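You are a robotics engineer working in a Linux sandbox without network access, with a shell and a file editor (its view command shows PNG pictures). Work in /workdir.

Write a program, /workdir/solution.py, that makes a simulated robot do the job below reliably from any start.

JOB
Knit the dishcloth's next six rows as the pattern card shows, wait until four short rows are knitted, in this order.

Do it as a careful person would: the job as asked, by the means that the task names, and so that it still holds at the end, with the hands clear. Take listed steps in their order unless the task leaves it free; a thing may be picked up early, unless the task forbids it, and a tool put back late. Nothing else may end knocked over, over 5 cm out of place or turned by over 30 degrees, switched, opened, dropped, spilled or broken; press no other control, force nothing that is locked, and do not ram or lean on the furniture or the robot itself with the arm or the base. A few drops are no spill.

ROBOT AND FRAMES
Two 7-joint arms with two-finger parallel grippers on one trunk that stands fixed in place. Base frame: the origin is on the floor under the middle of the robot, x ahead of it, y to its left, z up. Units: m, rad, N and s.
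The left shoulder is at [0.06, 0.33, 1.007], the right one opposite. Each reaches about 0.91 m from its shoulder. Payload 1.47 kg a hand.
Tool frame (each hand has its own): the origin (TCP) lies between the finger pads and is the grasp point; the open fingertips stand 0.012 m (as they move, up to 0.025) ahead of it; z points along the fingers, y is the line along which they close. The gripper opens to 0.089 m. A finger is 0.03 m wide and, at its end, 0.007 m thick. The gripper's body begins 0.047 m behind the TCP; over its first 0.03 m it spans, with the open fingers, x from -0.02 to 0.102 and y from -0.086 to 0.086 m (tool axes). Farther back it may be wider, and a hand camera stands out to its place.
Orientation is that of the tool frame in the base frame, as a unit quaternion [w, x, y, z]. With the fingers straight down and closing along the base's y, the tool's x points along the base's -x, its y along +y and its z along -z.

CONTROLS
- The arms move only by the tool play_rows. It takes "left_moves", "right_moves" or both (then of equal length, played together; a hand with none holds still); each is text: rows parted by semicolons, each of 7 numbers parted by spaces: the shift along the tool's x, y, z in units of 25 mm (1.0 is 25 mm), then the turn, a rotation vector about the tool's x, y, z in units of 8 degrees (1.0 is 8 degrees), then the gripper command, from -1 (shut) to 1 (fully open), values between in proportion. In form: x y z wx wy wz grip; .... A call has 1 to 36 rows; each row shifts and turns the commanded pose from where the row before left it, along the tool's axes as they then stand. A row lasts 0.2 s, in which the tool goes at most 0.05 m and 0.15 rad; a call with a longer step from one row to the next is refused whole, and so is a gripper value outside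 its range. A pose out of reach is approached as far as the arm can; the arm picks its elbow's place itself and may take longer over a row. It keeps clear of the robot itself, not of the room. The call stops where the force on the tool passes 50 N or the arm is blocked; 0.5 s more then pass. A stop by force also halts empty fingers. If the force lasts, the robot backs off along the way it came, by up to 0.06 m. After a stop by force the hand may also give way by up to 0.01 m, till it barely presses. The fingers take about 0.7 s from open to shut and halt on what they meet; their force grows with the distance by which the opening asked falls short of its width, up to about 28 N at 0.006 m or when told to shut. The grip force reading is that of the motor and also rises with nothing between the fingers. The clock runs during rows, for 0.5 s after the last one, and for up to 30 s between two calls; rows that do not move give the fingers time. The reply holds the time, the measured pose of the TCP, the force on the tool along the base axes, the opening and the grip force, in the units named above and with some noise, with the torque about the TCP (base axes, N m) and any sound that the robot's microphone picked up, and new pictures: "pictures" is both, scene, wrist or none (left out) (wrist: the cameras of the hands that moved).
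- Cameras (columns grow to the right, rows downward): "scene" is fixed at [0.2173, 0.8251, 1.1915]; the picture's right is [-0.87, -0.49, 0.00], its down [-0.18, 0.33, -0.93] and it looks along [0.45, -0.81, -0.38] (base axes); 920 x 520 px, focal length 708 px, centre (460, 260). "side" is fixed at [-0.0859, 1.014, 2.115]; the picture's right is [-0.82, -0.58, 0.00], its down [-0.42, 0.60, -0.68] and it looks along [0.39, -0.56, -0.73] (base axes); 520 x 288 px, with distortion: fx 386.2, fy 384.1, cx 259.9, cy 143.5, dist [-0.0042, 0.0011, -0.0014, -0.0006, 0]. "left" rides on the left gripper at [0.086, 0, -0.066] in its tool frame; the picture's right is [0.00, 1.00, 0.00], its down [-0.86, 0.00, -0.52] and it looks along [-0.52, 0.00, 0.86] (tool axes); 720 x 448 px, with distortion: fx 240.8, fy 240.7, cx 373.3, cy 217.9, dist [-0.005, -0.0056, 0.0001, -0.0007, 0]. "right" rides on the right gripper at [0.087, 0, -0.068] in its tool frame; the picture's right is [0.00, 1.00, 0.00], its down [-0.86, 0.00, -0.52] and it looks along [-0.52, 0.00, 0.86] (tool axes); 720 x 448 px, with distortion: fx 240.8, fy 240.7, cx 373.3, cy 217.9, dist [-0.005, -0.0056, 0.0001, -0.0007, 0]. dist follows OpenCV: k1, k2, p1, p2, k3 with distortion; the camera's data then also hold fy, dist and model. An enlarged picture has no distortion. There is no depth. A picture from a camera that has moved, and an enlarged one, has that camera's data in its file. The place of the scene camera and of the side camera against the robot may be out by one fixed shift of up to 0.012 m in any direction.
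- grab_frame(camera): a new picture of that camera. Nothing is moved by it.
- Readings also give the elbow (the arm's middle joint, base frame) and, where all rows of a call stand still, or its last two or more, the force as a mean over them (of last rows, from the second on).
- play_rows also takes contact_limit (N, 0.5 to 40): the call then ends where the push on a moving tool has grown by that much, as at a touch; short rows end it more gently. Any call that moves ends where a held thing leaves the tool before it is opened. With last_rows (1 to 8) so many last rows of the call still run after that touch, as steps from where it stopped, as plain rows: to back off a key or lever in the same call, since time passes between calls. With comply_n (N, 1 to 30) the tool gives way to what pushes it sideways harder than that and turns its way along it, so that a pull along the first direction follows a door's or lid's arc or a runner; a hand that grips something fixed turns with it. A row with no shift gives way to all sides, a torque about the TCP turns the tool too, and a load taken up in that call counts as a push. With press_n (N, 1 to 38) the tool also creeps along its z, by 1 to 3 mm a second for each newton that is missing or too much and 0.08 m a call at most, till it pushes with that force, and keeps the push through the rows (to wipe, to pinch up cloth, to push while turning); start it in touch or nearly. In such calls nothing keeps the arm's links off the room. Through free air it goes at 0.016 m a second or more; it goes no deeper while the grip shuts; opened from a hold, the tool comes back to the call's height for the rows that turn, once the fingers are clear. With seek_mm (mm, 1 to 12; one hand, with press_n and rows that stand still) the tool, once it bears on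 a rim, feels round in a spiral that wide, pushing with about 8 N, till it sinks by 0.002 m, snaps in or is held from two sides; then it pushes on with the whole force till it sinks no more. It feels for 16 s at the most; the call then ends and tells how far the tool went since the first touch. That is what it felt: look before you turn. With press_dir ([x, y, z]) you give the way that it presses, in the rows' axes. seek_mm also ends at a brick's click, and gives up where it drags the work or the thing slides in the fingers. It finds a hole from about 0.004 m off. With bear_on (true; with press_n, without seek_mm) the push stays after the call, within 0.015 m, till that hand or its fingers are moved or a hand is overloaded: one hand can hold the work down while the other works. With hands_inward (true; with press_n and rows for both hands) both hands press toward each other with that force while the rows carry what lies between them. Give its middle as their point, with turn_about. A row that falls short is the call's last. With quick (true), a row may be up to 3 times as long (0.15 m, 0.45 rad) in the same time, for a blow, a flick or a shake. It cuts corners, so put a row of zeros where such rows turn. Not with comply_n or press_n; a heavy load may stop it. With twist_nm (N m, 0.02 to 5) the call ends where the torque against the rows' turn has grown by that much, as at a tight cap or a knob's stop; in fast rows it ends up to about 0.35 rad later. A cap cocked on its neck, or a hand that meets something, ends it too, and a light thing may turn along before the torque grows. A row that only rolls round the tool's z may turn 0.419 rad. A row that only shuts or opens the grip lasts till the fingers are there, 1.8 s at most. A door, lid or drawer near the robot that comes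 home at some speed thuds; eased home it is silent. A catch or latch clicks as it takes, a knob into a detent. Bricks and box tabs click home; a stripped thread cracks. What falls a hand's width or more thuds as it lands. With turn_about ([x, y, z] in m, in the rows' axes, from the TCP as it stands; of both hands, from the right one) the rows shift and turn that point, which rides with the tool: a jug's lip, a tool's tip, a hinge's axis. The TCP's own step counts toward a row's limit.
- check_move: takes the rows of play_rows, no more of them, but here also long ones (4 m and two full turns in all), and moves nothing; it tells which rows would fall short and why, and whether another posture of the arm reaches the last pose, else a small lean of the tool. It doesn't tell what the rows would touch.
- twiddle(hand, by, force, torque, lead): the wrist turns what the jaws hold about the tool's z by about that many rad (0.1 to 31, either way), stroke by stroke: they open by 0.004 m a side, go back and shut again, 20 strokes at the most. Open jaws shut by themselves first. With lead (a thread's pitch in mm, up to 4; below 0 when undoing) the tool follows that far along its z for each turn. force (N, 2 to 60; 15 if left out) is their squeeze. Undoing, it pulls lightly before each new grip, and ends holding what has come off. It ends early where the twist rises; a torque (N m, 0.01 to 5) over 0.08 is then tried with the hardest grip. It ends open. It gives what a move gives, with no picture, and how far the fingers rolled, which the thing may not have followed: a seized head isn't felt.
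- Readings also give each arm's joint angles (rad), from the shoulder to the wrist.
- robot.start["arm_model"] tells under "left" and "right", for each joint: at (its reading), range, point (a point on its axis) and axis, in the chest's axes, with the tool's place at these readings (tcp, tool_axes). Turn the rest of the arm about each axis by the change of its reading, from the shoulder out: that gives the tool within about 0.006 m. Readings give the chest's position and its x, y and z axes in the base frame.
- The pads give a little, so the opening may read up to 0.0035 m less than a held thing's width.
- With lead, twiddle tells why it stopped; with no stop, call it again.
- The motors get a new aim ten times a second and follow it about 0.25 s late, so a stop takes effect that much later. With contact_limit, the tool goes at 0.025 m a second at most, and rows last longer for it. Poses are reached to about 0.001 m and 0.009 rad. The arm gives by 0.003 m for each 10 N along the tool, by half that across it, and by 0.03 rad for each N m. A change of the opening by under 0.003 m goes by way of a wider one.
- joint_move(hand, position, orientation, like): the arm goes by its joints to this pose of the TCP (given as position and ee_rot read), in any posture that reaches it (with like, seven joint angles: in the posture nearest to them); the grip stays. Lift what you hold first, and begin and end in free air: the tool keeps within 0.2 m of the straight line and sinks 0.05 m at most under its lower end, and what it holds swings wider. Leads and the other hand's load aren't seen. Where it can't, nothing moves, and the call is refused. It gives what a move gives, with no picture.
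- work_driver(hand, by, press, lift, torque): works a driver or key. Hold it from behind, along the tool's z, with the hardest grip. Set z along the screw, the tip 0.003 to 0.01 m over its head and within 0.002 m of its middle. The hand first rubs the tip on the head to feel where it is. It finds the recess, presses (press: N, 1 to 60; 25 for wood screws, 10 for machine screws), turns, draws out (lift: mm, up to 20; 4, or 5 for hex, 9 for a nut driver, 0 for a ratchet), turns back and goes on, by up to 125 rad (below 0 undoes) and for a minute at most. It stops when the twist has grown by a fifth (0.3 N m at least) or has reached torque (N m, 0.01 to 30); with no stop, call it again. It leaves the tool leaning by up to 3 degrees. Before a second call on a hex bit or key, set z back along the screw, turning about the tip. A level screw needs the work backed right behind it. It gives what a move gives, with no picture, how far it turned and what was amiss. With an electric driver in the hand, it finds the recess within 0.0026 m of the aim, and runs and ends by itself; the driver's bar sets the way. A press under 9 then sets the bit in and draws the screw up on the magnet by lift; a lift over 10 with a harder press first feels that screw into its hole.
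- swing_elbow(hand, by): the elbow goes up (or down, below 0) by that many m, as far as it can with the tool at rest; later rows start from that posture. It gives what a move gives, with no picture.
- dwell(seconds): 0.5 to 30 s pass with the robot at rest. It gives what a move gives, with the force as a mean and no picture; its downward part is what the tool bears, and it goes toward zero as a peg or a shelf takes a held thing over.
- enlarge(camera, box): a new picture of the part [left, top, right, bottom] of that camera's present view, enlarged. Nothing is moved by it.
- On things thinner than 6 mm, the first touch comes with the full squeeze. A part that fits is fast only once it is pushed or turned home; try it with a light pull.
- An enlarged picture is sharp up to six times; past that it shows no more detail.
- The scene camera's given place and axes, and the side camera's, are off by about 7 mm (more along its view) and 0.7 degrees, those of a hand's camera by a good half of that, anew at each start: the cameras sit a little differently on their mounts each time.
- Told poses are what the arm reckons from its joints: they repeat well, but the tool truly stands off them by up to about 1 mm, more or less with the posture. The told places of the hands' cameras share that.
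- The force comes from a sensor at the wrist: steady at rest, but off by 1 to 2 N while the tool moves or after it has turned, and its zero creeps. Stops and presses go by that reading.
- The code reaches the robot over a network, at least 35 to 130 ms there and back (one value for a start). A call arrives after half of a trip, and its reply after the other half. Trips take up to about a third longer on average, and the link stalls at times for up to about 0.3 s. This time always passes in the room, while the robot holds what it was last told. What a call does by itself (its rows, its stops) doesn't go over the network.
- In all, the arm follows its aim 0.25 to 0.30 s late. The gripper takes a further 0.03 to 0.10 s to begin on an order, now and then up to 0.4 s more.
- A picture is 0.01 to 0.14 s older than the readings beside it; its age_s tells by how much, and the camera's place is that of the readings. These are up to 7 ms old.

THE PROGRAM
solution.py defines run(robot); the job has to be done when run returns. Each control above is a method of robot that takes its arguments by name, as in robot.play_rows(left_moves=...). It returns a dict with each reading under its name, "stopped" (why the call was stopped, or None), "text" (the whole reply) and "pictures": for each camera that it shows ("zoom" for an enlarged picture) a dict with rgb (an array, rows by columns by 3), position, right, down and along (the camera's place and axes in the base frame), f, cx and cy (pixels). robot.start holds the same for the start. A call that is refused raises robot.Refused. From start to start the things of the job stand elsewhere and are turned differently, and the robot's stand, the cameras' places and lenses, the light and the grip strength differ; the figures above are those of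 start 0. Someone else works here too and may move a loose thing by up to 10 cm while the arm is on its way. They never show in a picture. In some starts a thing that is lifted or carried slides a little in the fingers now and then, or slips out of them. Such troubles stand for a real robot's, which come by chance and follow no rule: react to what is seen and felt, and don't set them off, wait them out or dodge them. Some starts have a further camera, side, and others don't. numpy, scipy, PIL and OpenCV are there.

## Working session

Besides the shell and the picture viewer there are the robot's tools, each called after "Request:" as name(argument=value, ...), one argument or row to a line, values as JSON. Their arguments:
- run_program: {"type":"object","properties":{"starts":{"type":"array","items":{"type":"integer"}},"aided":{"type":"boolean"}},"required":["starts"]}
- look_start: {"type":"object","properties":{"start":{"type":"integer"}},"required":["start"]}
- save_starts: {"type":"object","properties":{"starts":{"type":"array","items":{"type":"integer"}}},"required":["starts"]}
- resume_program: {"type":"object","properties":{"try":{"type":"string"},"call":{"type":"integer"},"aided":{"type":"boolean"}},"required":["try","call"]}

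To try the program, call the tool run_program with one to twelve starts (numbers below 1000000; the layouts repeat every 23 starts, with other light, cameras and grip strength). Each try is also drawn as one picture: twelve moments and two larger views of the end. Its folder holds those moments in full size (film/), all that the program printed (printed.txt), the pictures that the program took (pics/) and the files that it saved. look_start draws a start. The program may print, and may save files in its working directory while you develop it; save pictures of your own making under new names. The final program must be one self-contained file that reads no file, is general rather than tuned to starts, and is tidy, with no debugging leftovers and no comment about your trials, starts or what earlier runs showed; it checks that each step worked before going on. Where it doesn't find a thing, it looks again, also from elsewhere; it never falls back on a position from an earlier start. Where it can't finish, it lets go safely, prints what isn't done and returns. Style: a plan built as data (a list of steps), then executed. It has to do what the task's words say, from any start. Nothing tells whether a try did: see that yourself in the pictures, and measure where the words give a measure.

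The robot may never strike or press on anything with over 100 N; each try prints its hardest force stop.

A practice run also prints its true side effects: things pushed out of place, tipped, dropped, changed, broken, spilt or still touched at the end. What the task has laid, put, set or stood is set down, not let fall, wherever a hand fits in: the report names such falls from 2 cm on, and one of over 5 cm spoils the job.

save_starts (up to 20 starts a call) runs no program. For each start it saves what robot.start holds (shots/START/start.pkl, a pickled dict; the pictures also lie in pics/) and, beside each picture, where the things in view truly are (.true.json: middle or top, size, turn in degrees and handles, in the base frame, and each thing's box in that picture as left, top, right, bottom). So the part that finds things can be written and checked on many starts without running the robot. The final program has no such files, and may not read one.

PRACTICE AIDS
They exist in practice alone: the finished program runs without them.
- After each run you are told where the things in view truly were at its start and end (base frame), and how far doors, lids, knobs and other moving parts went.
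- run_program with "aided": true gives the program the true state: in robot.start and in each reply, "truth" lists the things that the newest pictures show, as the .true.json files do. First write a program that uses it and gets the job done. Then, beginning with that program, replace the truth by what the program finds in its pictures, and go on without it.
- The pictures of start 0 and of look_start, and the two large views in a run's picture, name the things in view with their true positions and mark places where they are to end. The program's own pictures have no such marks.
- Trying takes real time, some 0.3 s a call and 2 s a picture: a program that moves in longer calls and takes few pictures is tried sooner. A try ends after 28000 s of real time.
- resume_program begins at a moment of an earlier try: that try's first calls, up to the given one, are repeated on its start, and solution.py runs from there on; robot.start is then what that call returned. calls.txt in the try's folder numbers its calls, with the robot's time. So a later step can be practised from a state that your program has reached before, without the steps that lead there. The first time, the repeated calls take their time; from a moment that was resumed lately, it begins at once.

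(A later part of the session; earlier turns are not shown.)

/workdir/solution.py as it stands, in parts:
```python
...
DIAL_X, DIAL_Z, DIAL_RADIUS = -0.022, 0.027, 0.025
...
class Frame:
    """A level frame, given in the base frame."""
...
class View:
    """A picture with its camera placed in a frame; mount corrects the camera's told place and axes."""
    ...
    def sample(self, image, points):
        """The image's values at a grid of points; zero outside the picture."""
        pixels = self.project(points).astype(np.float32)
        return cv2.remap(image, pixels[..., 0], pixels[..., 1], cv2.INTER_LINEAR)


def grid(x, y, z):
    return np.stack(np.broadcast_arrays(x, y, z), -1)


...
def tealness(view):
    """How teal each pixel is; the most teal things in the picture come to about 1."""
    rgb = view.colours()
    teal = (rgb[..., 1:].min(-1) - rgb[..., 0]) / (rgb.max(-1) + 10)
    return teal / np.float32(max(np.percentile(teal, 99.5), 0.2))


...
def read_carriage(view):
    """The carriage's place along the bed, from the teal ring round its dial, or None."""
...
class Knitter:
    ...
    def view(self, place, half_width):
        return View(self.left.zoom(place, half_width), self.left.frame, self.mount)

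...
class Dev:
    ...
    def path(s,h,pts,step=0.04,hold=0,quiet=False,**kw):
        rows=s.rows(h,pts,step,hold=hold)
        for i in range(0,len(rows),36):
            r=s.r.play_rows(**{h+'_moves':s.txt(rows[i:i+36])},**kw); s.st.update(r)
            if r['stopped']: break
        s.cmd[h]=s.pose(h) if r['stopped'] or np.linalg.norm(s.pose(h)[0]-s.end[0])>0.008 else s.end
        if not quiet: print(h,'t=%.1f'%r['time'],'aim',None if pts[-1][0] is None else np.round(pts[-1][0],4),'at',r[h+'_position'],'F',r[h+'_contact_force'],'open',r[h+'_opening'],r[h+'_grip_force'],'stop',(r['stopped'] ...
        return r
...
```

```bash
cd /workdir && cat dev/main.py
```

```text
"""Knit rows 30 to 35 of the round dishcloth on the flat-bed machine.

The machine is found with the hand cameras. Its parts are described in the bed's
frame: x towards the back rail, y to the left, z up, with the origin at the zero
of the needle scale, on the line of the caps of needles that are fully out.
Needle 1 is the first one left of that zero.
"""
from contextlib import suppress
from itertools import combinations, product

import cv2
import numpy as np
from scipy import ndimage
from scipy.optimize import least_squares
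from scipy.spatial.transform import Rotation

PLAN = [
    ("find the machine", "find_machine", {}),
    ("last needle out", "needles_out", {"count": 1}),
    ("right hold lever to II", "set_lever", {"mark": "II"}),
    ("knit across, row 30", "knit", {"way": "across", "row": 30}),
    ("knit back, row 31", "knit", {"way": "back", "row": 31}),
    ("right hold lever to I", "set_lever", {"mark": "I"}),
    ("two needles out at the right", "needles_out", {"count": 2}),
    ("knit across, short row 32", "knit", {"way": "across", "row": 32}),
    ("knit back, short row 33", "knit", {"way": "back", "row": 33}),
    ("two more needles out at the right", "needles_out", {"count": 2}),
    ("knit across, short row 34", "knit", {"way": "across", "row": 34}),
    ("knit back, short row 35", "knit", {"way": "back", "row": 35}),
    ("hands clear", "clear_hands", {}),
]

# The machine's build, in metres.
PITCH = 0.0065
ROWS = {"out": 0.0, "work": 0.0473, "rest": 0.0695}
CAP_RADIUS = 0.0028
LANES = range(-5, 21)
KNITTING = np.array([-0.052, 0.060, -0.078])
DIAL_X, DIAL_Z, DIAL_RADIUS = -0.022, 0.027, 0.025
CARRIAGE_HALF = 0.092
CARRIAGE_END = {"across": -0.23, "back": 0.278}
WALL_X, WALL_Z = -0.094, 0.014
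LEVER_X = {"I": 0.001, "II": -0.012}
LEVER_Z, LEVER_WIDTH = 0.017, 0.009
DIGITS = np.array([[0.101, -0.031, 0.001], [0.101, -0.048, 0.001], [0.101, -0.065, 0.001]])

# Gripper commands, and points of the fingertips in the tool's frame.
SHUT, FORK = -1.0, -0.5
FINGERS_HALF = 0.0065
TCP = np.zeros(3)
TOE = np.array([0.015, 0.0, 0.025])
HEEL = np.array([-0.015, 0.0, 0.025])

EASY_POSTURE = [0.5, 0.2, -0.2, 2.0, 0.0, 0.7, -2.3]
TRIES = 3


class Unfinished(Exception):
    """A step could not be done or confirmed."""


def attitude(yaw=0, lean=0, side=0):
    """Fingers down, turned by yaw, then pointing ahead by lean and to the left by side (degrees)."""
    return Rotation.from_euler("zxy", [yaw, side, -lean], degrees=True) * Rotation.from_euler("y", np.pi)


# Poses of a hand: where it searches from (base frame), looks from and waits (bed's frame).
SEARCH_POSES = [([0.38, 0.18, 1.0], 15), ([0.38, 0.30, 0.98], 22), ([0.34, 0.14, 1.06], 15)]
FAR_LOOKS = [([-0.12, 0.05, 0.18], attitude(0, 25)), ([-0.10, 0.02, 0.15], attitude(0, 27))]
CLOSE_LOOKS = [([0.0, 0.05, 0.07], attitude(0, 27, 24)), ([0.02, 0.06, 0.09], attitude(52, 28, -4))]
LOOKS = [([-0.06, 0.05, 0.14], attitude(0, 24)), ([-0.04, 0.02, 0.12], attitude(0, 25)),
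         ([-0.08, 0.07, 0.15], attitude(10, 26))]
FREE_X, FREE_Z = -0.15, 0.14
GATE = ([FREE_X, 0.08, FREE_Z], attitude(15, 10))
PARK = {"left": ([FREE_X, 0.39, FREE_Z], attitude(55, 5)), "right": ([FREE_X, -0.35, FREE_Z], attitude(-55, 5))}


class Frame:
    """A level frame, given in the base frame."""

    def __init__(self, origin=(0, 0, 0), yaw=0.0):
        self.origin, self.yaw = np.array(origin, float), yaw
        self.turn = Rotation.from_euler("z", yaw)

    def to_base(self, points):
        return self.turn.apply(points) + self.origin

    def from_base(self, points):
        return self.turn.inv().apply(points - self.origin)

    def shifted(self, shift, yaw=0.0):
        return Frame(self.to_base(shift), self.yaw + yaw)


class View:
    """A picture with its camera placed in a frame; mount corrects the camera's told place and axes."""

    def __init__(self, picture, frame, mount=np.zeros(6)):
        axes = Rotation.from_matrix(np.column_stack([picture[k] for k in ("right", "down", "along")]))
        self.picture = picture
        self.position = frame.from_base(picture["position"] + axes.apply(mount[:3]))
        self.axes = (frame.turn.inv() * axes * Rotation.from_rotvec(mount[3:])).as_matrix()
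        self.focal = np.array([picture["f"], picture.get("fy", picture["f"])])
        self.centre = np.array([picture["cx"], picture["cy"]])

    def colours(self, blur=0.8):
        return cv2.GaussianBlur(np.asarray(self.picture["rgb"], np.float32), (0, 0), blur)

    def project(self, points):
        seen = (np.asarray(points) - self.position) @ self.axes
        return self.centre + self.focal * seen[..., :2] / np.maximum(seen[..., 2:], 1e-3)

    def rays(self, pixels):
        flat = (np.asarray(pixels) - self.centre) / self.focal
        rays = np.concatenate([flat, np.ones_like(flat[..., :1])], -1) @ self.axes.T
        return rays / np.linalg.norm(rays, axis=-1, keepdims=True)

    def on_level(self, pixels, z):
        rays = self.rays(pixels)
        return self.position + rays * (z - self.position[2]) / rays[..., 2:]

    def sample(self, image, points):
        """The image's values at a grid of points; zero outside the picture."""
        pixels = self.project(points).astype(np.float32)
        return cv2.remap(image, pixels[..., 0], pixels[..., 1], cv2.INTER_LINEAR)


def grid(x, y, z):
    return np.stack(np.broadcast_arrays(x, y, z), -1)


def lane_y(lane):
    return (lane - 0.5) * PITCH


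def blobs(mask, smallest, largest):
    """Centres and areas of the patches of a mask."""
    _, _, stats, centres = cv2.connectedComponentsWithStats(mask.astype(np.uint8))
    areas = stats[1:, cv2.CC_STAT_AREA]
    keep = (areas >= smallest) & (areas <= largest)
    return centres[1:][keep], areas[keep]


def tealness(view):
    """How teal each pixel is; the most teal things in the picture come to about 1."""
    rgb = view.colours()
    teal = (rgb[..., 1:].min(-1) - rgb[..., 0]) / (rgb.max(-1) + 10)
    return teal / np.float32(max(np.percentile(teal, 99.5), 0.2))


def knitting_places(views):
    """Places within reach where two views agree on something of the knitting's blue, likeliest first."""
    def patches(view):
        r, g, b = view.colours(1.2).transpose(2, 0, 1)
        mask = (b - r > 0.3 * b + 6) & (b - g > 0.13 * b) & (g > r)
        return [(view, *patch) for patch in zip(*blobs(ndimage.binary_closing(mask, np.ones((5, 5))), 25, 3e4))]

    found = []
    for first, second in combinations([patches(view) for view in views], 2):
        for pair in product(first, second):
            across = [np.eye(3) - np.outer(view.rays(pixel), view.rays(pixel)) for view, pixel, _ in pair]
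            place = np.linalg.pinv(sum(across)) @ sum(a @ seen[0].position for a, seen in zip(across, pair))
            miss = max(np.linalg.norm((view.project(place) - pixel) / view.focal) for view, pixel, _ in pair)
            if miss < 0.035 and 0.35 < place[0] < 0.75 and abs(place[1]) < 0.4 and 0.5 < place[2] < 0.95:
                found.append((min(area / view.focal.prod() for view, _, area in pair), place))
    places = []
    for _, place in sorted(found, key=lambda item: -item[0]):
        if all(np.linalg.norm(place - other) > 0.04 for other in places):
            places.append(place)
    return places[:3]


def teal_caps(view):
    """Pixels of the teal needle caps."""
    return blobs(ndimage.binary_fill_holes(tealness(view) > 0.33), 15, 900)[0]


def nearest_sites(points):
    """For each point, the nearest place where a teal cap can stand: they alternate with white ones by tens."""
    lanes = np.array([lane_y(n) for n in range(-29, 41) if (n - 1) % 20 >= 10])
    rows = np.array(list(ROWS.values()))
    return grid(rows[np.abs(points[..., :1] - rows).argmin(-1)],
                lanes[np.abs(points[..., 1:2] - lanes).argmin(-1)], 0.0)


def match_caps(view):
    """Tell which teal cap is which: the shift and yaw of the bed in the view's frame, the sites and their pixels."""
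    pixels = teal_caps(view)
    if len(pixels) < 12:
        return None
    points = view.on_level(pixels, 0.0)
    gaps = (points[:, None] - points).reshape(-1, 3)
    gaps = gaps[(np.abs(np.linalg.norm(gaps, axis=1) / PITCH - 1) < 0.35) & (gaps[:, 1] > 0)]
    if len(gaps) < 8:
        return None
    yaw = float(np.median(np.arctan2(-gaps[:, 0], gaps[:, 1])))
    turned = Frame(yaw=yaw)
    anchors = grid(ROWS["rest"], lane_y(np.array([-1, 0, 19, 20])), 0.0)
    best_score, best = 0, None
    for z in np.arange(-0.05, 0.05, 0.001):
        points = turned.from_base(view.on_level(pixels, z))
        shifts = (points[:, None] - anchors).reshape(-1, 3)
        shifts = shifts[np.abs(shifts).max(1) < 0.064]
        placed = points - shifts[:, None]
        sites = nearest_sites(placed)
        misses = np.linalg.norm(placed - sites, axis=-1)
        scores = np.exp(-(misses / 0.0015) ** 2).sum(1)
        if scores.max(initial=0) > best_score:
            k = scores.argmax()
            near = misses[k] < 0.002
            best_score, best = scores[k], (turned.to_base(shifts[k]), yaw, sites[k][near], pixels[near])
    return best if best_score > 11 else None


def adjust(frame, sightings):
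    """Fit the bed's frame and the camera's mount to caps seen from several sides; also gives the miss in pixels."""
    def misses(values):
        bed = frame.shifted(values[:3], values[3])
        return np.concatenate([(View(picture, bed, values[4:]).project(sites) - pixels).ravel()
                               for picture, sites, pixels in sightings])

    spread = np.repeat([0.005, 0.01], 3)
    values = least_squares(lambda v: np.r_[misses(v), v[4:] / spread], np.zeros(10), loss="soft_l1", x_scale=1e-3).x
    return frame.shifted(values[:3], values[3]), values[4:], np.sqrt(np.mean(misses(values) ** 2))


def read_needles(view):
    """Which needles are fully out and which in work: their butts are bluer than the tan bed."""
    xs = np.arange(-0.004, 0.052, 0.00025)
    rgb = view.colours()
    across = np.linspace(-0.0018, 0.0018, 11)
    strips = np.array([view.sample(rgb, grid(xs[:, None], lane_y(lane) + across, 0.0)).mean(1) for lane in LANES])
    blueness = strips[..., 2] / (strips[..., :2].mean(-1) + 1)
    blueness /= np.median(blueness[:, (xs > 0.008) & (xs < 0.028)]) + 1e-6
    present = {row: blueness[:, np.abs(xs - ROWS[row] + 0.001) < 0.002].mean(1) > 1.13 for row in ("out", "work")}
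    slopes = ndimage.gaussian_filter1d(blueness, 3, axis=1, order=1)
    centres = xs[slopes[:, xs < 0.015].argmin(1)] - CAP_RADIUS
    rows = np.select([present["work"], present["out"] & (centres < ROWS["out"] + 0.002)], ["work", "out"], "elsewhere")
    return dict(zip(LANES, rows.tolist()))


def glyph(figure):
    """A dark figure as the counter prints it, at ten pixels to the millimetre."""
    ink = cv2.putText(np.zeros((120, 120), np.uint8), str(figure), (20, 100), cv2.FONT_HERSHEY_SIMPLEX, 3, 255, 9)
    left, top, width, height = cv2.boundingRect(ink)
    half = 9 if figure == 1 else 15
    ink = np.pad(cv2.resize(ink[top:top + height, left:left + width], (2 * half, 44)), [(4, 4), (18 - half,) * 2])
    return cv2.GaussianBlur(-ink.astype(np.float32), (0, 0), 3)


def read_counter(view, numbers):
    """Which of these numbers the row counter shows, or None."""
    offsets = np.arange(50, -51, -1) * 0.0001
    grey = view.colours().mean(-1)
    windows = [view.sample(grey, place + grid(0.0, offsets, offsets[:, None])) for place in DIGITS]
    fits = {number: [cv2.matchTemplate(window, glyph(int(figure)), cv2.TM_CCOEFF_NORMED).max()
                     for window, figure in zip(windows, f"{number:03d}")] for number in numbers}
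    best = max(numbers, key=lambda number: sum(fits[number]))
    return best if min(fits[best]) > 0.55 else None


def read_carriage(view):
    """The carriage's place along the bed, from the teal ring round its dial, or None."""
    ys = np.arange(-0.45, 0.45, 0.0005)
    angles = np.radians(np.arange(-70, 71, 4)) + np.arctan2(view.position[1] - ys, view.position[0] - DIAL_X)[:, None]
    teal = np.clip(tealness(view) / 0.55, 0, 1)
    ring = grid(DIAL_X + DIAL_RADIUS * np.cos(angles), ys[:, None] + DIAL_RADIUS * np.sin(angles), DIAL_Z)
    scores = np.max([view.sample(teal, ring + [0, 0, dz]).mean(1) for dz in np.linspace(-0.002, 0.002, 5)], 0)
    return float(ys[scores > 0.95 * scores.max()].mean()) if scores.max() > 0.6 else None


class Arm:
    """One arm, moved along straight lines between poses."""

    def __init__(self, robot, hand):
        self.robot, self.hand = robot, hand
        self.side = 1 if hand == "left" else -1
        self.reply = robot.start
        self.frame = Frame()
        self.grip = SHUT
        self.first_pose = self.pose()
        self.first_view = View(robot.start["pictures"][hand], Frame())

    def reading(self, name):
        return np.array(self.reply[f"{self.hand}_{name}"], float)

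    def pose(self):
        return self.reading("position"), Rotation.from_quat(np.roll(self.reading("ee_rot"), -1))

    def where(self, point=TCP):
        position, turn = self.pose()
        return self.frame.from_base(position + turn.apply(point))

    def rows(self, poses, point, step):
        position, turn = self.pose()
        rows = []
        for place, stance in poses:
            goal_turn = turn if stance is None else self.frame.turn * stance
            goal = self.frame.to_base(place) - goal_turn.apply(point)
            spin = (turn.inv() * goal_turn).as_rotvec()
            count = int(np.ceil(max(np.linalg.norm(goal - position) / step, np.linalg.norm(spin) / 0.12, 1)))
            for _ in range(count):
                rows.append(np.r_[turn.inv().apply(goal - position) / 0.025, np.degrees(spin) / 8] / count)
                turn = turn * Rotation.from_rotvec(spin / count)
            position = goal
        return rows + [np.zeros(6)] * 2

    def play(self, poses, point, step, **options):
        rows = [" ".join(f"{v:.5f}" for v in (*row, self.grip)) for row in self.rows(poses, point, step)]
        for first in range(0, len(rows), 36):
            self.reply = self.robot.play_rows(**{f"{self.hand}_moves": "; ".join(rows[first:first + 36])}, **options)
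            if self.reply["stopped"]:
                break
        return self.where(point) - poses[-1][0]

    def travel(self, *poses, point=TCP):
        """Carry a point of the tool through free air."""
        miss = np.linalg.norm(self.play(poses, point, 0.03))
        if self.reply["stopped"] or miss > 0.015:
            raise Unfinished(f"the {self.hand} hand did not get where it was sent")

    def feel(self, place, stance, point, limit, step=0.002):
        """Move slowly, stopping at a push of limit newtons; gives the point's offset from the place."""
        return self.play([(place, stance)], point, step, contact_limit=limit)

    def unwind(self):
        """In free air, bring a twisted shoulder back to the posture that reaches all along the bed."""
        if np.abs(self.reading("joint angles") - EASY_POSTURE)[[0, 2]].max() < 0.8:
            return
        with suppress(self.robot.Refused):
            self.reply = self.robot.joint_move(hand=self.hand, position=self.reading("position").tolist(),
                                               orientation=self.reading("ee_rot").tolist(), like=EASY_POSTURE)

    def zoom(self, place, half_width):
        """An enlarged picture round a place, from this hand's camera."""
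        position, turn = self.pose()
        first_position, first_turn = self.first_pose
        view = self.first_view
        spot = first_position + (first_turn * turn.inv()).apply(self.frame.to_base(place) - position)
        size = np.array(view.picture["rgb"].shape[1::-1])
        depth = (spot - view.position) @ view.axes[:, 2]
        half = size * np.clip(view.focal[0] * half_width / depth / size[0], 1 / 12, 1 / 2)
        middle = np.clip(view.project(spot), half, size - half)
        box = [int(v) for v in (*(middle - half), *(middle + half))]
        return self.robot.enlarge(camera=self.hand, box=box)["pictures"]["zoom"]


class Knitter:
    """The steps of the plan. The left hand looks and does the fine work; each hand pushes the carriage one way."""

    def __init__(self, robot):
        self.robot = robot
        self.left, self.right = Arm(robot, "left"), Arm(robot, "right")
        self.bed = None
        self.mount = np.zeros(6)
        self.needles = {}
        self.carriage = None
        self.lever = "I"

    def use_frame(self, frame):
        self.left.frame = self.right.frame = frame

    def view(self, place, half_width):
        return View(self.left.zoom(place, half_width), self.left.frame, self.mount)

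    def needle_view(self, half_width=0.12):
        return self.view([0.035, 0.035, 0.0], half_width)

    def seek_knitting(self):
        """Yield places where the knitting may hang, looking from one pair of drawn-back poses after another."""
        for (x, y, z), lean in SEARCH_POSES:
            self.use_frame(Frame())
            for arm in (self.left, self.right):
                now = arm.where()
                arm.travel(([min(now[0], x + 0.04), now[1], z], None), ([x, arm.side * y, z], attitude(0, lean)))
            yield from knitting_places([View(self.robot.grab_frame(camera=camera)["pictures"][camera], Frame())
                                        for camera in ("left", "right", "scene")])

    def sight_caps(self, pose, half_width):
        """Look at the caps from a pose and move the working frame onto them."""
        self.left.travel(pose)
        view = self.needle_view(half_width)
        match = match_caps(view)
        if match is None:
            return None
        shift, yaw, sites, pixels = match
        self.use_frame(self.left.frame.shifted(shift, yaw))
        return view.picture, sites, pixels

    def measure_bed(self, knitting):
        """Confirm from afar that the bed is over this knitting, then measure it from close by."""
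        self.use_frame(Frame(knitting - KNITTING))
        self.right.travel(PARK["right"])
        self.left.travel(GATE)
        self.left.unwind()
        if not any(self.sight_caps(pose, 0.16) for pose in FAR_LOOKS):
            return False
        for look in LOOKS:
            offset = np.subtract(look[0], LOOKS[0][0]) / 2
            poses = [(place + offset, stance) for place, stance in CLOSE_LOOKS] + [look]
            sightings = [self.sight_caps(pose, 0.125) for pose in poses]
            if all(sightings):
                bed, mount, miss = adjust(self.left.frame, sightings)
                if miss < 1.5:
                    self.bed, self.mount = bed, mount
                    self.use_frame(bed)
                    return True
        return False

    def look_round(self):
        """Bring the left hand to one looking pose after another, the nearest first."""
        for pose in sorted(LOOKS, key=lambda look: np.linalg.norm(self.left.where() - look[0]) > 0.005):
            if np.linalg.norm(self.left.where() - pose[0]) > 0.005:
                self.left.travel(pose)
            yield

    def find_carriage(self, near):
        """Find the carriage along the bed, trying first where it should be."""
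        for _ in self.look_round():
            for y, half_width in [(near, 0.08), (0.3, 0.14), (0.1, 0.14), (-0.1, 0.14), (-0.3, 0.14)]:
                self.carriage = read_carriage(self.view([DIAL_X, y, DIAL_Z], half_width))
                if self.carriage is not None:
                    return
        raise Unfinished("the carriage is not to be seen")

    def see_needles(self, good):
        """Read the needles, from further poses while the reading is not a good one."""
        for _ in self.look_round():
            self.needles = read_needles(self.needle_view())
            if good():
                return True
        return False

    def check_counter(self, row):
        readings = []
        for _ in self.look_round():
            readings.append(read_counter(self.view(DIGITS[1], 0.04), (row - 1, row)))
            if readings[-1] == row:
                return
        if None not in readings:
            raise Unfinished("the row counter did not count the row")
        print(f"The counter can't be read after row {row}; the carriage and the needles show the row is done.")

    def lanes(self, row):
        return [lane for lane in LANES if self.needles[lane] == row]

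    def find_machine(self):
        if not any(self.measure_bed(place) for place in self.seek_knitting()):
            raise Unfinished("the needle bed is not to be seen")

        def one_left_in_work():
            out = self.lanes("out")
            return out and out[-1] - out[0] + 1 == len(out) and self.lanes("work") == [out[-1] + 1]

        if not self.see_needles(one_left_in_work):
            raise Unfinished("the needles do not stand as the card's first step needs them")
        self.find_carriage(CARRIAGE_END["back"])

    def needles_out(self, count):
        """Push the rightmost working needles out to hold."""
        chosen = self.lanes("work")[:count]
        wanted = {**self.needles, **dict.fromkeys(chosen, "out")}
        if self.carriage - CARRIAGE_HALF < lane_y(chosen[-1]) + 0.07:
            raise Unfinished("the carriage is not clear at the left")
        y = np.mean([lane_y(lane) for lane in chosen])
        if wanted.get(chosen[-1] + 1) == "work":
            y = lane_y(chosen[-1]) + 0.0012 - FINGERS_HALF
        for _ in range(TRIES):
            self.push_butts(y)
            if self.see_needles(lambda: self.needles == wanted):
                return
            if any(self.needles[lane] != wanted[lane] for lane in LANES if lane not in chosen):
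                raise Unfinished("another needle is out of its place")
            y += 0.001 if self.needles[chosen[-1]] != "out" else -0.001
        raise Unfinished("the needles did not come fully out")

    def push_butts(self, y):
        """Set the shut fingertips down behind the working butts and draw them to the front."""
        arm, stance = self.left, attitude(0, 28)
        behind, front, low = ROWS["work"] + 0.008, ROWS["out"] + 0.0025, -0.0055
        arm.travel(([0.03, y, 0.03], stance), point=TOE)
        arm.feel([behind, y, 0.008], stance, TOE, 3, step=0.004)
        miss = arm.feel([behind, y, low], stance, TOE, 3)
        if abs(miss[1]) < 0.0012 and miss[2] < 0.003:
            arm.feel([front, y, low], stance, TOE, 5)
        x = min(arm.where(TOE)[0] + 0.005, behind)
        arm.travel(([x, y, low + 0.003], stance), ([x, y, 0.02], stance), ([0.0, y, 0.05], stance), point=TOE)

    def set_lever(self, mark):
        """Slide the right hold lever to a mark, with its knob between the parted fingers."""
        arm, stance = self.left, attitude(90, 10, 25)
        start, goal = LEVER_X[self.lever], LEVER_X[mark]
        way = np.sign(goal - start)
        for _ in range(TRIES):
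            y = self.carriage - CARRIAGE_HALF - 0.005
            arm.grip = FORK
            arm.travel(([-0.04, 0.05, 0.07], attitude(70, 18, 10)), ([start, y - 0.025, 0.04], stance), point=HEEL)
            play = (arm.reading("opening") - LEVER_WIDTH) / 2
            arm.feel([start, y - 0.01, 0.032], stance, HEEL, 3, step=0.004)
            done = False
            if np.linalg.norm(arm.feel([start, y, LEVER_Z], stance, HEEL, 3)) < 0.003:
                arm.feel([goal + way * (play + 0.003), y, LEVER_Z], stance, HEEL, 8, step=0.001)
                home = abs(arm.where(HEEL)[0] - way * play - goal) < 0.004
                done = home and ("click" in arm.reply["text"] or np.linalg.norm(arm.reading("contact_force")) > 2)
            x = goal if done else np.clip(arm.where(HEEL)[0], LEVER_X["II"], LEVER_X["I"])
            arm.feel([x, *arm.where(HEEL)[1:]], stance, HEEL, 8)
            arm.travel(([x, y - 0.025, 0.045], stance), point=HEEL)
            arm.grip = SHUT
            arm.travel(([-0.04, 0.05, 0.07], attitude(70, 18, 10)), point=HEEL)
            self.find_carriage(self.carriage)
            if done:
                self.lever = mark
                return
        raise Unfinished("the lever did not go to its mark")

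    def knit(self, way, row):
        """Push the carriage over the needles and the row counter, then check all three."""
        goal = CARRIAGE_END[way]
        wanted = dict(self.needles)
        if way == "across" and self.lever == "II":
            wanted.update(dict.fromkeys(self.lanes("out"), "work"))
        for _ in range(TRIES):
            self.push_carriage(goal)
            self.find_carriage(goal)
            if np.sign(goal) * (goal - self.carriage) < 0.012:
                break
        else:
            raise Unfinished("the carriage did not get to the end of the row")
        if not self.see_needles(lambda: self.needles == wanted):
            raise Unfinished("the needles do not stand as they should after the row")
        self.check_counter(row)

    def push_carriage(self, goal):
        """Push on the carriage's side wall with the shut fingers of the hand on that side."""
        arm = self.left if goal < self.carriage else self.right
        side = arm.side
        stance = attitude(65 * side, 15, -15 * side)
        corner = TOE - [0, side * FINGERS_HALF, 0]
        start = self.carriage + side * (CARRIAGE_HALF + 0.02)
        self.left.travel(GATE, PARK["left"])
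        arm.travel(([WALL_X, start, 0.12], stance), point=corner)
        arm.unwind()
        arm.travel(([WALL_X, start, 0.05], stance), point=corner)
        if np.linalg.norm(arm.feel([WALL_X, start, WALL_Z], stance, corner, 4, step=0.005)) < 0.005:
            arm.feel([WALL_X, goal + side * CARRIAGE_HALF, WALL_Z], stance, corner, 30, step=0.016)
        y = arm.where(corner)[1] + side * 0.015
        arm.travel(([WALL_X, y, WALL_Z + 0.005], stance), ([WALL_X, y, 0.06], stance), point=corner)
        if arm is self.right:
            arm.travel(([FREE_X, y - 0.05, FREE_Z], PARK["right"][1]), PARK["right"])
        self.left.travel(GATE)
        self.left.unwind()

    def clear_hands(self):
        """Lift each hand straight up, bring it in front of the bed and put it aside."""
        for arm in (self.left, self.right):
            x, y, z = arm.where()
            arm.travel(([x, y, max(z, 0.07)], None), ([min(x, FREE_X), y, FREE_Z], None), PARK[arm.hand])


def run(robot):
    knitter = Knitter(robot)
    for index, (name, action, arguments) in enumerate(PLAN):
        try:
            getattr(knitter, action)(**arguments)
        except (Unfinished, robot.Refused) as trouble:
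            print(f"Stopped at '{name}': {trouble}.")
            print("Not done:", "; ".join(step[0] for step in PLAN[index:]))
            try:
                if knitter.bed is not None:
                    knitter.clear_hands()
            except (Unfinished, robot.Refused) as further:
                print(f"The hands are not clear: {further}.")
            return
    print("Rows 30 to 35 are knitted.")
```

```bash
cd /workdir && cat dev/hooks.py dev/vw.py && ls runs
```

```text
# ---- development hooks (not part of the final program)
import os, pickle, time
np.set_printoptions(precision=1, suppress=True, linewidth=200)
LOG=[]
def log(*a):
    LOG.append(' '.join(str(x) for x in a)); open('log.txt','w').write('\n'.join(LOG)+'\n')
TR={}
def upd(r):
    for t in r.get('truth') or []: TR[t['name']]=t
_play=Arm.play
def play(s,poses,point,step,**o):
    m=_play(s,poses,point,step,**o); r=s.reply
    log('  ',s.hand[0],'t=%.1f'%r['time'],'feel' if o else 'go  ',np.array(poses[-1][0])*1000,'miss',m*1000,'F',s.reading('contact_force'),'q',s.reading('joint angles'),'ez %.2f'%s.reading('elbow')[2],(r['stopped'] or '')[:60],[l for l in r['text'].split('\n') if 'heard' in l] or '')
    return m
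Arm.play=play
_re=Arm.unwind
def re_(s):
    z=s.reading('elbow'); p=s.where(); _re(s)
    if abs(s.reading('elbow')-z).max()>0: log('   unwind',s.hand,z*1000,s.reading('elbow')*1000,'tool moved',(s.where()-p)*1000,s.reading('joint angles'),s.reply['time'])
Arm.unwind=re_
VIEWS=[]
_view=Knitter.view
def view(s,place,hw):
    v=_view(s,place,hw); VIEWS.append(dict(place=list(place),hw=hw,picture={k:x for k,x in v.picture.items() if k!='rgb'},origin=s.left.frame.origin,yaw=s.left.frame.yaw,mount=s.mount,step=STEP[0],png=cv2.imencode('.png',np.asarray(v.picture['rgb']))[1]))
    pickle.dump(VIEWS,open('views.pkl','wb')); return v
Knitter.view=view
def wrap(name,show):
    f=globals()[name]
    def g(*a,**k):
        r=f(*a,**k); log(name,'view',len(VIEWS)-1,None if r is None else show(r)); return r
    globals()[name]=g
wrap('knitting_places',lambda r:[p*1000 for p in r])
wrap('match_caps',lambda r:(r[0]*1000,round(np.degrees(r[1]),2),len(r[2])))
wrap('adjust',lambda r:(r[0].origin*1000,round(np.degrees(r[0].yaw),2),r[1]*1000,round(r[2],2)))
wrap('read_needles',lambda r:''.join(x[0] for x in r.values()))
wrap('read_carriage',lambda r:round(r*1000,1))
if 'read_counter' in globals(): wrap('read_counter',lambda r:r)
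STEP=[0]
for a in {p[1] for p in PLAN}:
    def mk(a,f):
        def g(s,**k):
            STEP[0]+=1; t=time.time(); log('STEP',a,k); f(s,**k); log('   real %.0f s'%(time.time()-t))
        return g
    setattr(Knitter,a,mk(a,getattr(Knitter,a)))

_knit=Knitter.knit
def knit(s,way,row):
    _knit(s,way=way,row=row)
    if row==35:
        s.left.travel(([-0.10,0.06,0.07],attitude(0,22))); s.view([-0.06,0.05,-0.02],0.075); s.left.travel(LOOKS[0])
Knitter.knit=knit
import sys,pickle,glob; sys.path.insert(0,'/workdir/dev')
from main import *
MS=[(.675,-.05),(.575,0),(.625,.1),(.625,-.05),(.575,-.1),(.575,.05),(.625,-.05),(.625,.05),(.675,-.05),(.625,-.05),(.675,.05),(.625,-.05)]
def rundir(n): return n if '/' in str(n) else glob.glob('/workdir/runs/%03d_*'%int(n))[0]
def views(n):
    V=pickle.load(open(rundir(n)+'/views.pkl','rb'))
    for v in V:
        v['picture']['rgb']=cv2.imdecode(v['png'],1); v['view']=View(v['picture'],Frame(v['origin'],v['yaw']),v['mount'])
    return V
def sheet(ims,cols,out,sc=1):
    ims=list(ims); ims+=[np.zeros_like(ims[0])]*(-len(ims)%cols)
    W=np.vstack([np.hstack(ims[i:i+cols]) for i in range(0,len(ims),cols)])
    cv2.imwrite(out,cv2.resize(W[:,:,::-1],None,fx=sc,fy=sc,interpolation=cv2.INTER_AREA))
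if __name__=='__main__':
    V=views(sys.argv[1]); sheet([V[int(i)]['picture']['rgb'] for i in sys.argv[4:]],int(sys.argv[2]),'/workdir/pics/a.png',float(sys.argv[3]))
002_start3
003_start3
004_start3
005_start3
006_start3
007_start3
008_start3
009_start3
010_start3
011_start3
012_start0
013_start0
013_start24
013_start25
013_start27
013_start28
013_start3
013_start30
013_start33
014_start2
014_start24
014_start33
014_start4
015_start24
016_start24
017_start24
018_start24
019_start24
020_start24
021_start46
021_start47
021_start48
021_start49
021_start50
021_start51
021_start53
021_start56
022_start48
022_start53
023_start24
024_start24
024_start3
024_start46
024_start49
025_start24
025_start3
025_start47
025_start49
026_start24
027_start69
027_start70
027_start71
027_start72
027_start73
027_start74
027_start76
027_start79
```

```bash
cd /workdir && ls runs/022_start48 runs/022_start48/pics | head -40; cat dev/x12.py; ls runs/*/views.pkl
```

```text
runs/022_start48:
calls.txt
film
film.png
pics
printed.txt
solution.py

runs/022_start48/pics:
000_left.json
000_left.png
000_right.json
000_right.png
000_scene.json
000_scene.png
000_side.json
000_side.png
005_zoom.json
005_zoom.png
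006_zoom.json
006_zoom.png
010_left.json
010_left.png
011_right.json
011_right.png
012_scene.json
012_scene.png
017_zoom.json
017_zoom.png
019_zoom.json
019_zoom.png
022_zoom.json
022_zoom.png
024_zoom.json
024_zoom.png
026_zoom.json
026_zoom.png
027_zoom.json
027_zoom.png
_play=Arm.play
def play(s,poses,point,step,**o):
    m=_play(s,poses,point,step,**o)
    if 'thud' in s.reply['text']: tr(s.reply,'THUD %s'%np.round(np.array(poses[-1][0])*1000))
    return m
Arm.play=play
def setup(robot):
    M=np.array([t for t in robot.start['truth'] if t['name']=='knitting machine'][0]['centre']); M[2]=0; ORG[:]=M
    k=Knitter(robot); k.bed=Frame(M+[-0.0025,0.0,0.8035],0); k.use_frame(k.bed); k.carriage=0.276
    k.find_carriage=lambda near:None
    k.right.travel(PARK['right']); k.left.travel(GATE); k.left.unwind(); k.left.travel(LOOKS[0])
    return k,M
def look(k,M,tag):
    d=Dev(k.robot); d.st.update(k.right.reply)
    d.path('right',[(M+[-0.215,-0.2,0.92],ori(0,30),-1),(M+[-0.155,-0.09,0.74],ori(30,50),-1)],hold=2,quiet=True)
    tr(d.zoom_at('right',M+[-0.066,0.006,0.698],0.05),tag)
def first_pass(k,end=-0.06):
    arm=k.left
    stance=attitude(65,15,-15); corner=TOE-[0,FINGERS_HALF,0]; y0=k.carriage+0.112
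    arm.travel(GATE,PARK['left']); arm.travel(([WALL_X,y0,0.12],stance),point=corner); arm.unwind(); arm.travel(([WALL_X,y0,WALL_Z],stance),point=corner)
    arm.feel([WALL_X,end+CARRIAGE_HALF,WALL_Z],stance,corner,30,step=0.016)
    arm.travel(([WALL_X,end+0.12,WALL_Z],stance),([WALL_X,end+0.12,0.1],stance),point=corner); arm.travel(PARK['left'])
def push(k,step):
    arm=k.left; stance=attitude(0,28); y=lane_y(15)
    behind, front, low = ROWS["work"] + 0.008, ROWS["out"] + 0.0025, -0.0055
    arm.travel(([0.03, y, 0.03], stance), point=TOE)
    arm.feel([behind, y, 0.008], stance, TOE, 3, step=0.004)
    arm.feel([behind, y, low], stance, TOE, 3)
    arm.feel([front,y,low],stance,TOE,5,step=step)
    x=front+0.007
    arm.travel(([x, y, low + 0.003], stance), ([x, y, 0.02], stance), ([0.0, y, 0.05], stance), point=TOE)
def run(robot):
    k,M=setup(robot); push(k,0.005); k.set_lever('II'); first_pass(k); look(k,M,'passed')
runs/012_start0/views.pkl
runs/013_start0/views.pkl
runs/013_start25/views.pkl
runs/013_start27/views.pkl
runs/013_start28/views.pkl
runs/013_start3/views.pkl
runs/013_start30/views.pkl
runs/013_start33/views.pkl
runs/014_start2/views.pkl
runs/014_start24/views.pkl
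runs/014_start33/views.pkl
runs/014_start4/views.pkl
```

View /workdir/runs/022_start48/pics/005_zoom.png

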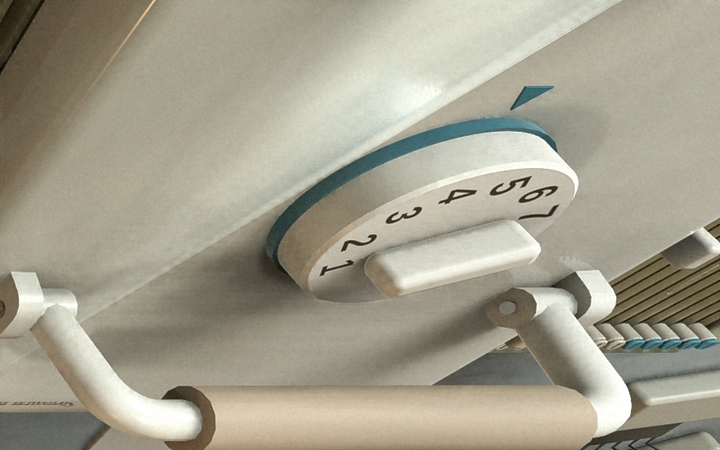

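```bash
cd /workdir && cat runs/022_start48/pics/005_zoom.json; cat runs/022_start48/printed.txt
```

```text
{"position": [0.4569, 0.1488, 0.9706], "right": [-0.0012, 1.0, 0.0058], "down": [0.5726, -0.004, 0.8199], "along": [0.8199, 0.0043, -0.5725], "f": 822.3, "cx": -527.1, "cy": 368.7, "age_s": 0.024}carriage uncalibrated 0.09588095238095284
calibrated 0.27725000000000066 [623.   99.8 803.2] 0.04462899827159361 [ 1.9  5.1 -0.8 -2.8 -5.8 -3.1]
```

```bash
cd /workdir && cat > dev/t_car.py <<'EOF'
import sys,json; sys.path.insert(0,'/workdir/dev')
from vw import *
def load(p):
    d=json.load(open(p+'.json')); d={k:np.array(v) if isinstance(v,list) else v for k,v in d.items()}; d['rgb']=cv2.imread(p+'.png')[:,:,::-1].copy(); return d
def scores(view):
    ys = np.arange(-0.45, 0.45, 0.0005)
    angles = np.radians(np.arange(-70, 71, 4)) + np.arctan2(view.position[1] - ys, view.position[0] - DIAL_X)[:, None]
    teal = np.clip(tealness(view) / 0.55, 0, 1)
    ring = grid(DIAL_X + DIAL_RADIUS * np.cos(angles), ys[:, None] + DIAL_RADIUS * np.sin(angles), DIAL_Z)
    return ys,np.max([view.sample(teal, ring + [0, 0, dz]).mean(1) for dz in np.linspace(-0.002, 0.002, 5)], 0)
v=View(load('/workdir/runs/022_start48/pics/005_zoom'),Frame([.6225,.1,.8035]))
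ys,s=scores(v)
print([(round(y,4),round(float(x),2)) for y,x in zip(ys,s) if x>0.5])
print(read_carriage(v))
EOF
python dev/t_car.py; sed -n 1,200p runs/022_start48/solution.py | head -0; tail -25 runs/022_start48/solution.py
```

```text
[]
None
        try:
            getattr(knitter, action)(**arguments)
        except (Unfinished, robot.Refused) as trouble:
            print(f"Stopped at '{name}': {trouble}.")
            print("Not done:", "; ".join(step[0] for step in PLAN[index:]))
            try:
                if knitter.bed is not None:
                    knitter.clear_hands()
            except (Unfinished, robot.Refused) as further:
                print(f"The hands are not clear: {further}.")
            return
    print("Rows 30 to 35 are knitted.")
np.set_printoptions(precision=1, suppress=True, linewidth=200)
_play=Arm.play
def play(s,poses,point,step,**o):
    m=_play(s,poses,point,step,**o); r=s.reply
    print(s.hand[0],'t=%.1f'%r['time'],'feel' if o else 'go  ',np.array(poses[-1][0])*1000,'miss',m*1000,'F',s.reading('contact_force'),'q',s.reading('joint angles'),(r['stopped'] or '')[:60],[l for l in r['text'].split('\n') if 'heard' in l] or '')
    return m
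Arm.play=play
def run(robot):
    M=np.array([t for t in robot.start['truth'] if t['name']=='knitting machine'][0]['centre']); M[2]=0
    k=Knitter(robot); k.bed=Frame(M+[-0.002,0.0,0.8035],0); k.use_frame(k.bed); arm=k.left
    arm.travel(GATE); arm.unwind(); arm.travel(LOOKS[0]); Knitter.find_carriage(k,0.278); print('carriage uncalibrated',k.carriage)
    k.find_machine(); print('calibrated',k.carriage,k.bed.origin*1000,np.degrees(k.bed.yaw),k.mount*1000)
Arm.play=_play
```

```bash
cd /workdir && cat >> dev/t_car.py <<'EOF'
print(ys[s.argmax()],s.max())
v=View(load('/workdir/runs/022_start48/pics/006_zoom'),Frame([.623,.1,.8035]))
ys,s=scores(v)
print([(round(y,4),round(float(x),2)) for y,x in zip(ys,s) if x>0.5])
print(read_carriage(v))
EOF
python dev/t_car.py
```

```text
[]
None
0.26850000000000057 0.35419872
[(np.float64(0.0705), 0.51), (np.float64(0.071), 0.51), (np.float64(0.0715), 0.51), (np.float64(0.072), 0.51), (np.float64(0.0725), 0.51), (np.float64(0.073), 0.51), (np.float64(0.0735), 0.51), (np.float64(0.074), 0.51), (np.float64(0.0745), 0.51), (np.float64(0.075), 0.51), (np.float64(0.0755), 0.51), (np.float64(0.076), 0.51), (np.float64(0.0765), 0.51), (np.float64(0.077), 0.51), (np.float64(0.0775), 0.51), (np.float64(0.078), 0.51), (np.float64(0.0785), 0.52), (np.float64(0.079), 0.52), (np.float64(0.0795), 0.52), (np.float64(0.08), 0.51), (np.float64(0.0805), 0.52), (np.float64(0.081), 0.51), (np.float64(0.0815), 0.51), (np.float64(0.082), 0.51), (np.float64(0.0825), 0.51), (np.float64(0.083), 0.51), (np.float64(0.0835), 0.51), (np.float64(0.084), 0.51), (np.float64(0.0845), 0.54), (np.float64(0.085), 0.56), (np.float64(0.0855), 0.57), (np.float64(0.086), 0.57), (np.float64(0.0865), 0.58), (np.float64(0.087), 0.58), (np.float64(0.0875), 0.58), (np.float64(0.088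), 0.57), (np.float64(0.0885), 0.55), (np.float64(0.089), 0.54), (np.float64(0.0895), 0.54), (np.float64(0.09), 0.57), (np.float64(0.0905), 0.59), (np.float64(0.091), 0.59), (np.float64(0.0915), 0.59), (np.float64(0.092), 0.58), (np.float64(0.0925), 0.57), (np.float64(0.093), 0.57), (np.float64(0.0935), 0.57), (np.float64(0.094), 0.54), (np.float64(0.0945), 0.52), (np.float64(0.095), 0.55), (np.float64(0.0955), 0.57), (np.float64(0.096), 0.58), (np.float64(0.0965), 0.59), (np.float64(0.097), 0.6), (np.float64(0.0975), 0.6), (np.float64(0.098), 0.59), (np.float64(0.0985), 0.57), (np.float64(0.099), 0.56), (np.float64(0.0995), 0.55), (np.float64(0.1), 0.55), (np.float64(0.1005), 0.58), (np.float64(0.101), 0.6), (np.float64(0.1015), 0.6), (np.float64(0.102), 0.6), (np.float64(0.1025), 0.59), (np.float64(0.103), 0.58), (np.float64(0.1035), 0.58), (np.float64(0.104), 0.57), (np.float64(0.1045), 0.54), (np.float64(0.105), 0.53), (np.float64(0.1055), 0.53), (np.float64(0.106), 0.53), (np.float64(0.1065), 0.53), (np.float64(0.107), 0.53), (np.float64(0.1075), 0.53), (np.float64(0.108), 0.53), (np.float64(0.1085), 0.53), (np.float64(0.109), 0.53), (np.float64(0.1095), 0.53), (np.float64(0.11), 0.53), (np.float64(0.1105), 0.53), (np.float64(0.111), 0.53), (np.float64(0.1115), 0.53), (np.float64(0.112), 0.54), (np.float64(0.1125), 0.53), (np.float64(0.113), 0.53), (np.float64(0.1135), 0.53), (np.float64(0.114), 0.53), (np.float64(0.1145), 0.53), (np.float64(0.115), 0.53), (np.float64(0.1155), 0.53), (np.float64(0.116), 0.53), (np.float64(0.1165), 0.53), (np.float64(0.117), 0.53), (np.float64(0.1175), 0.53), (np.float64(0.118), 0.53), (np.float64(0.1185), 0.53), (np.float64(0.119), 0.53), (np.float64(0.1195), 0.53), (np.float64(0.12), 0.53), (np.float64(0.1205), 0.53), (np.float64(0.121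), 0.53), (np.float64(0.1215), 0.53), (np.float64(0.122), 0.53), (np.float64(0.1225), 0.53), (np.float64(0.123), 0.53), (np.float64(0.1235), 0.53), (np.float64(0.124), 0.53), (np.float64(0.1245), 0.53), (np.float64(0.125), 0.53), (np.float64(0.1255), 0.53), (np.float64(0.126), 0.53), (np.float64(0.1265), 0.53), (np.float64(0.127), 0.53), (np.float64(0.1275), 0.53), (np.float64(0.128), 0.53), (np.float64(0.1285), 0.53), (np.float64(0.129), 0.53), (np.float64(0.1295), 0.53), (np.float64(0.13), 0.53), (np.float64(0.1305), 0.53), (np.float64(0.131), 0.53), (np.float64(0.1315), 0.53), (np.float64(0.132), 0.53), (np.float64(0.1325), 0.53), (np.float64(0.133), 0.53), (np.float64(0.1335), 0.53), (np.float64(0.134), 0.53), (np.float64(0.1345), 0.53), (np.float64(0.135), 0.53), (np.float64(0.1355), 0.53), (np.float64(0.136), 0.53), (np.float64(0.1365), 0.53), (np.float64(0.137), 0.53), (np.float64(0.1375), 0.52), (np.float64(0.138), 0.52), (np.float64(0.1385), 0.52), (np.float64(0.139), 0.52), (np.float64(0.1395), 0.52), (np.float64(0.14), 0.52), (np.float64(0.1405), 0.52), (np.float64(0.141), 0.51), (np.float64(0.1415), 0.51), (np.float64(0.142), 0.51), (np.float64(0.1425), 0.5), (np.float64(0.1435), 0.5), (np.float64(0.144), 0.5)]
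0.09588095238095284
```

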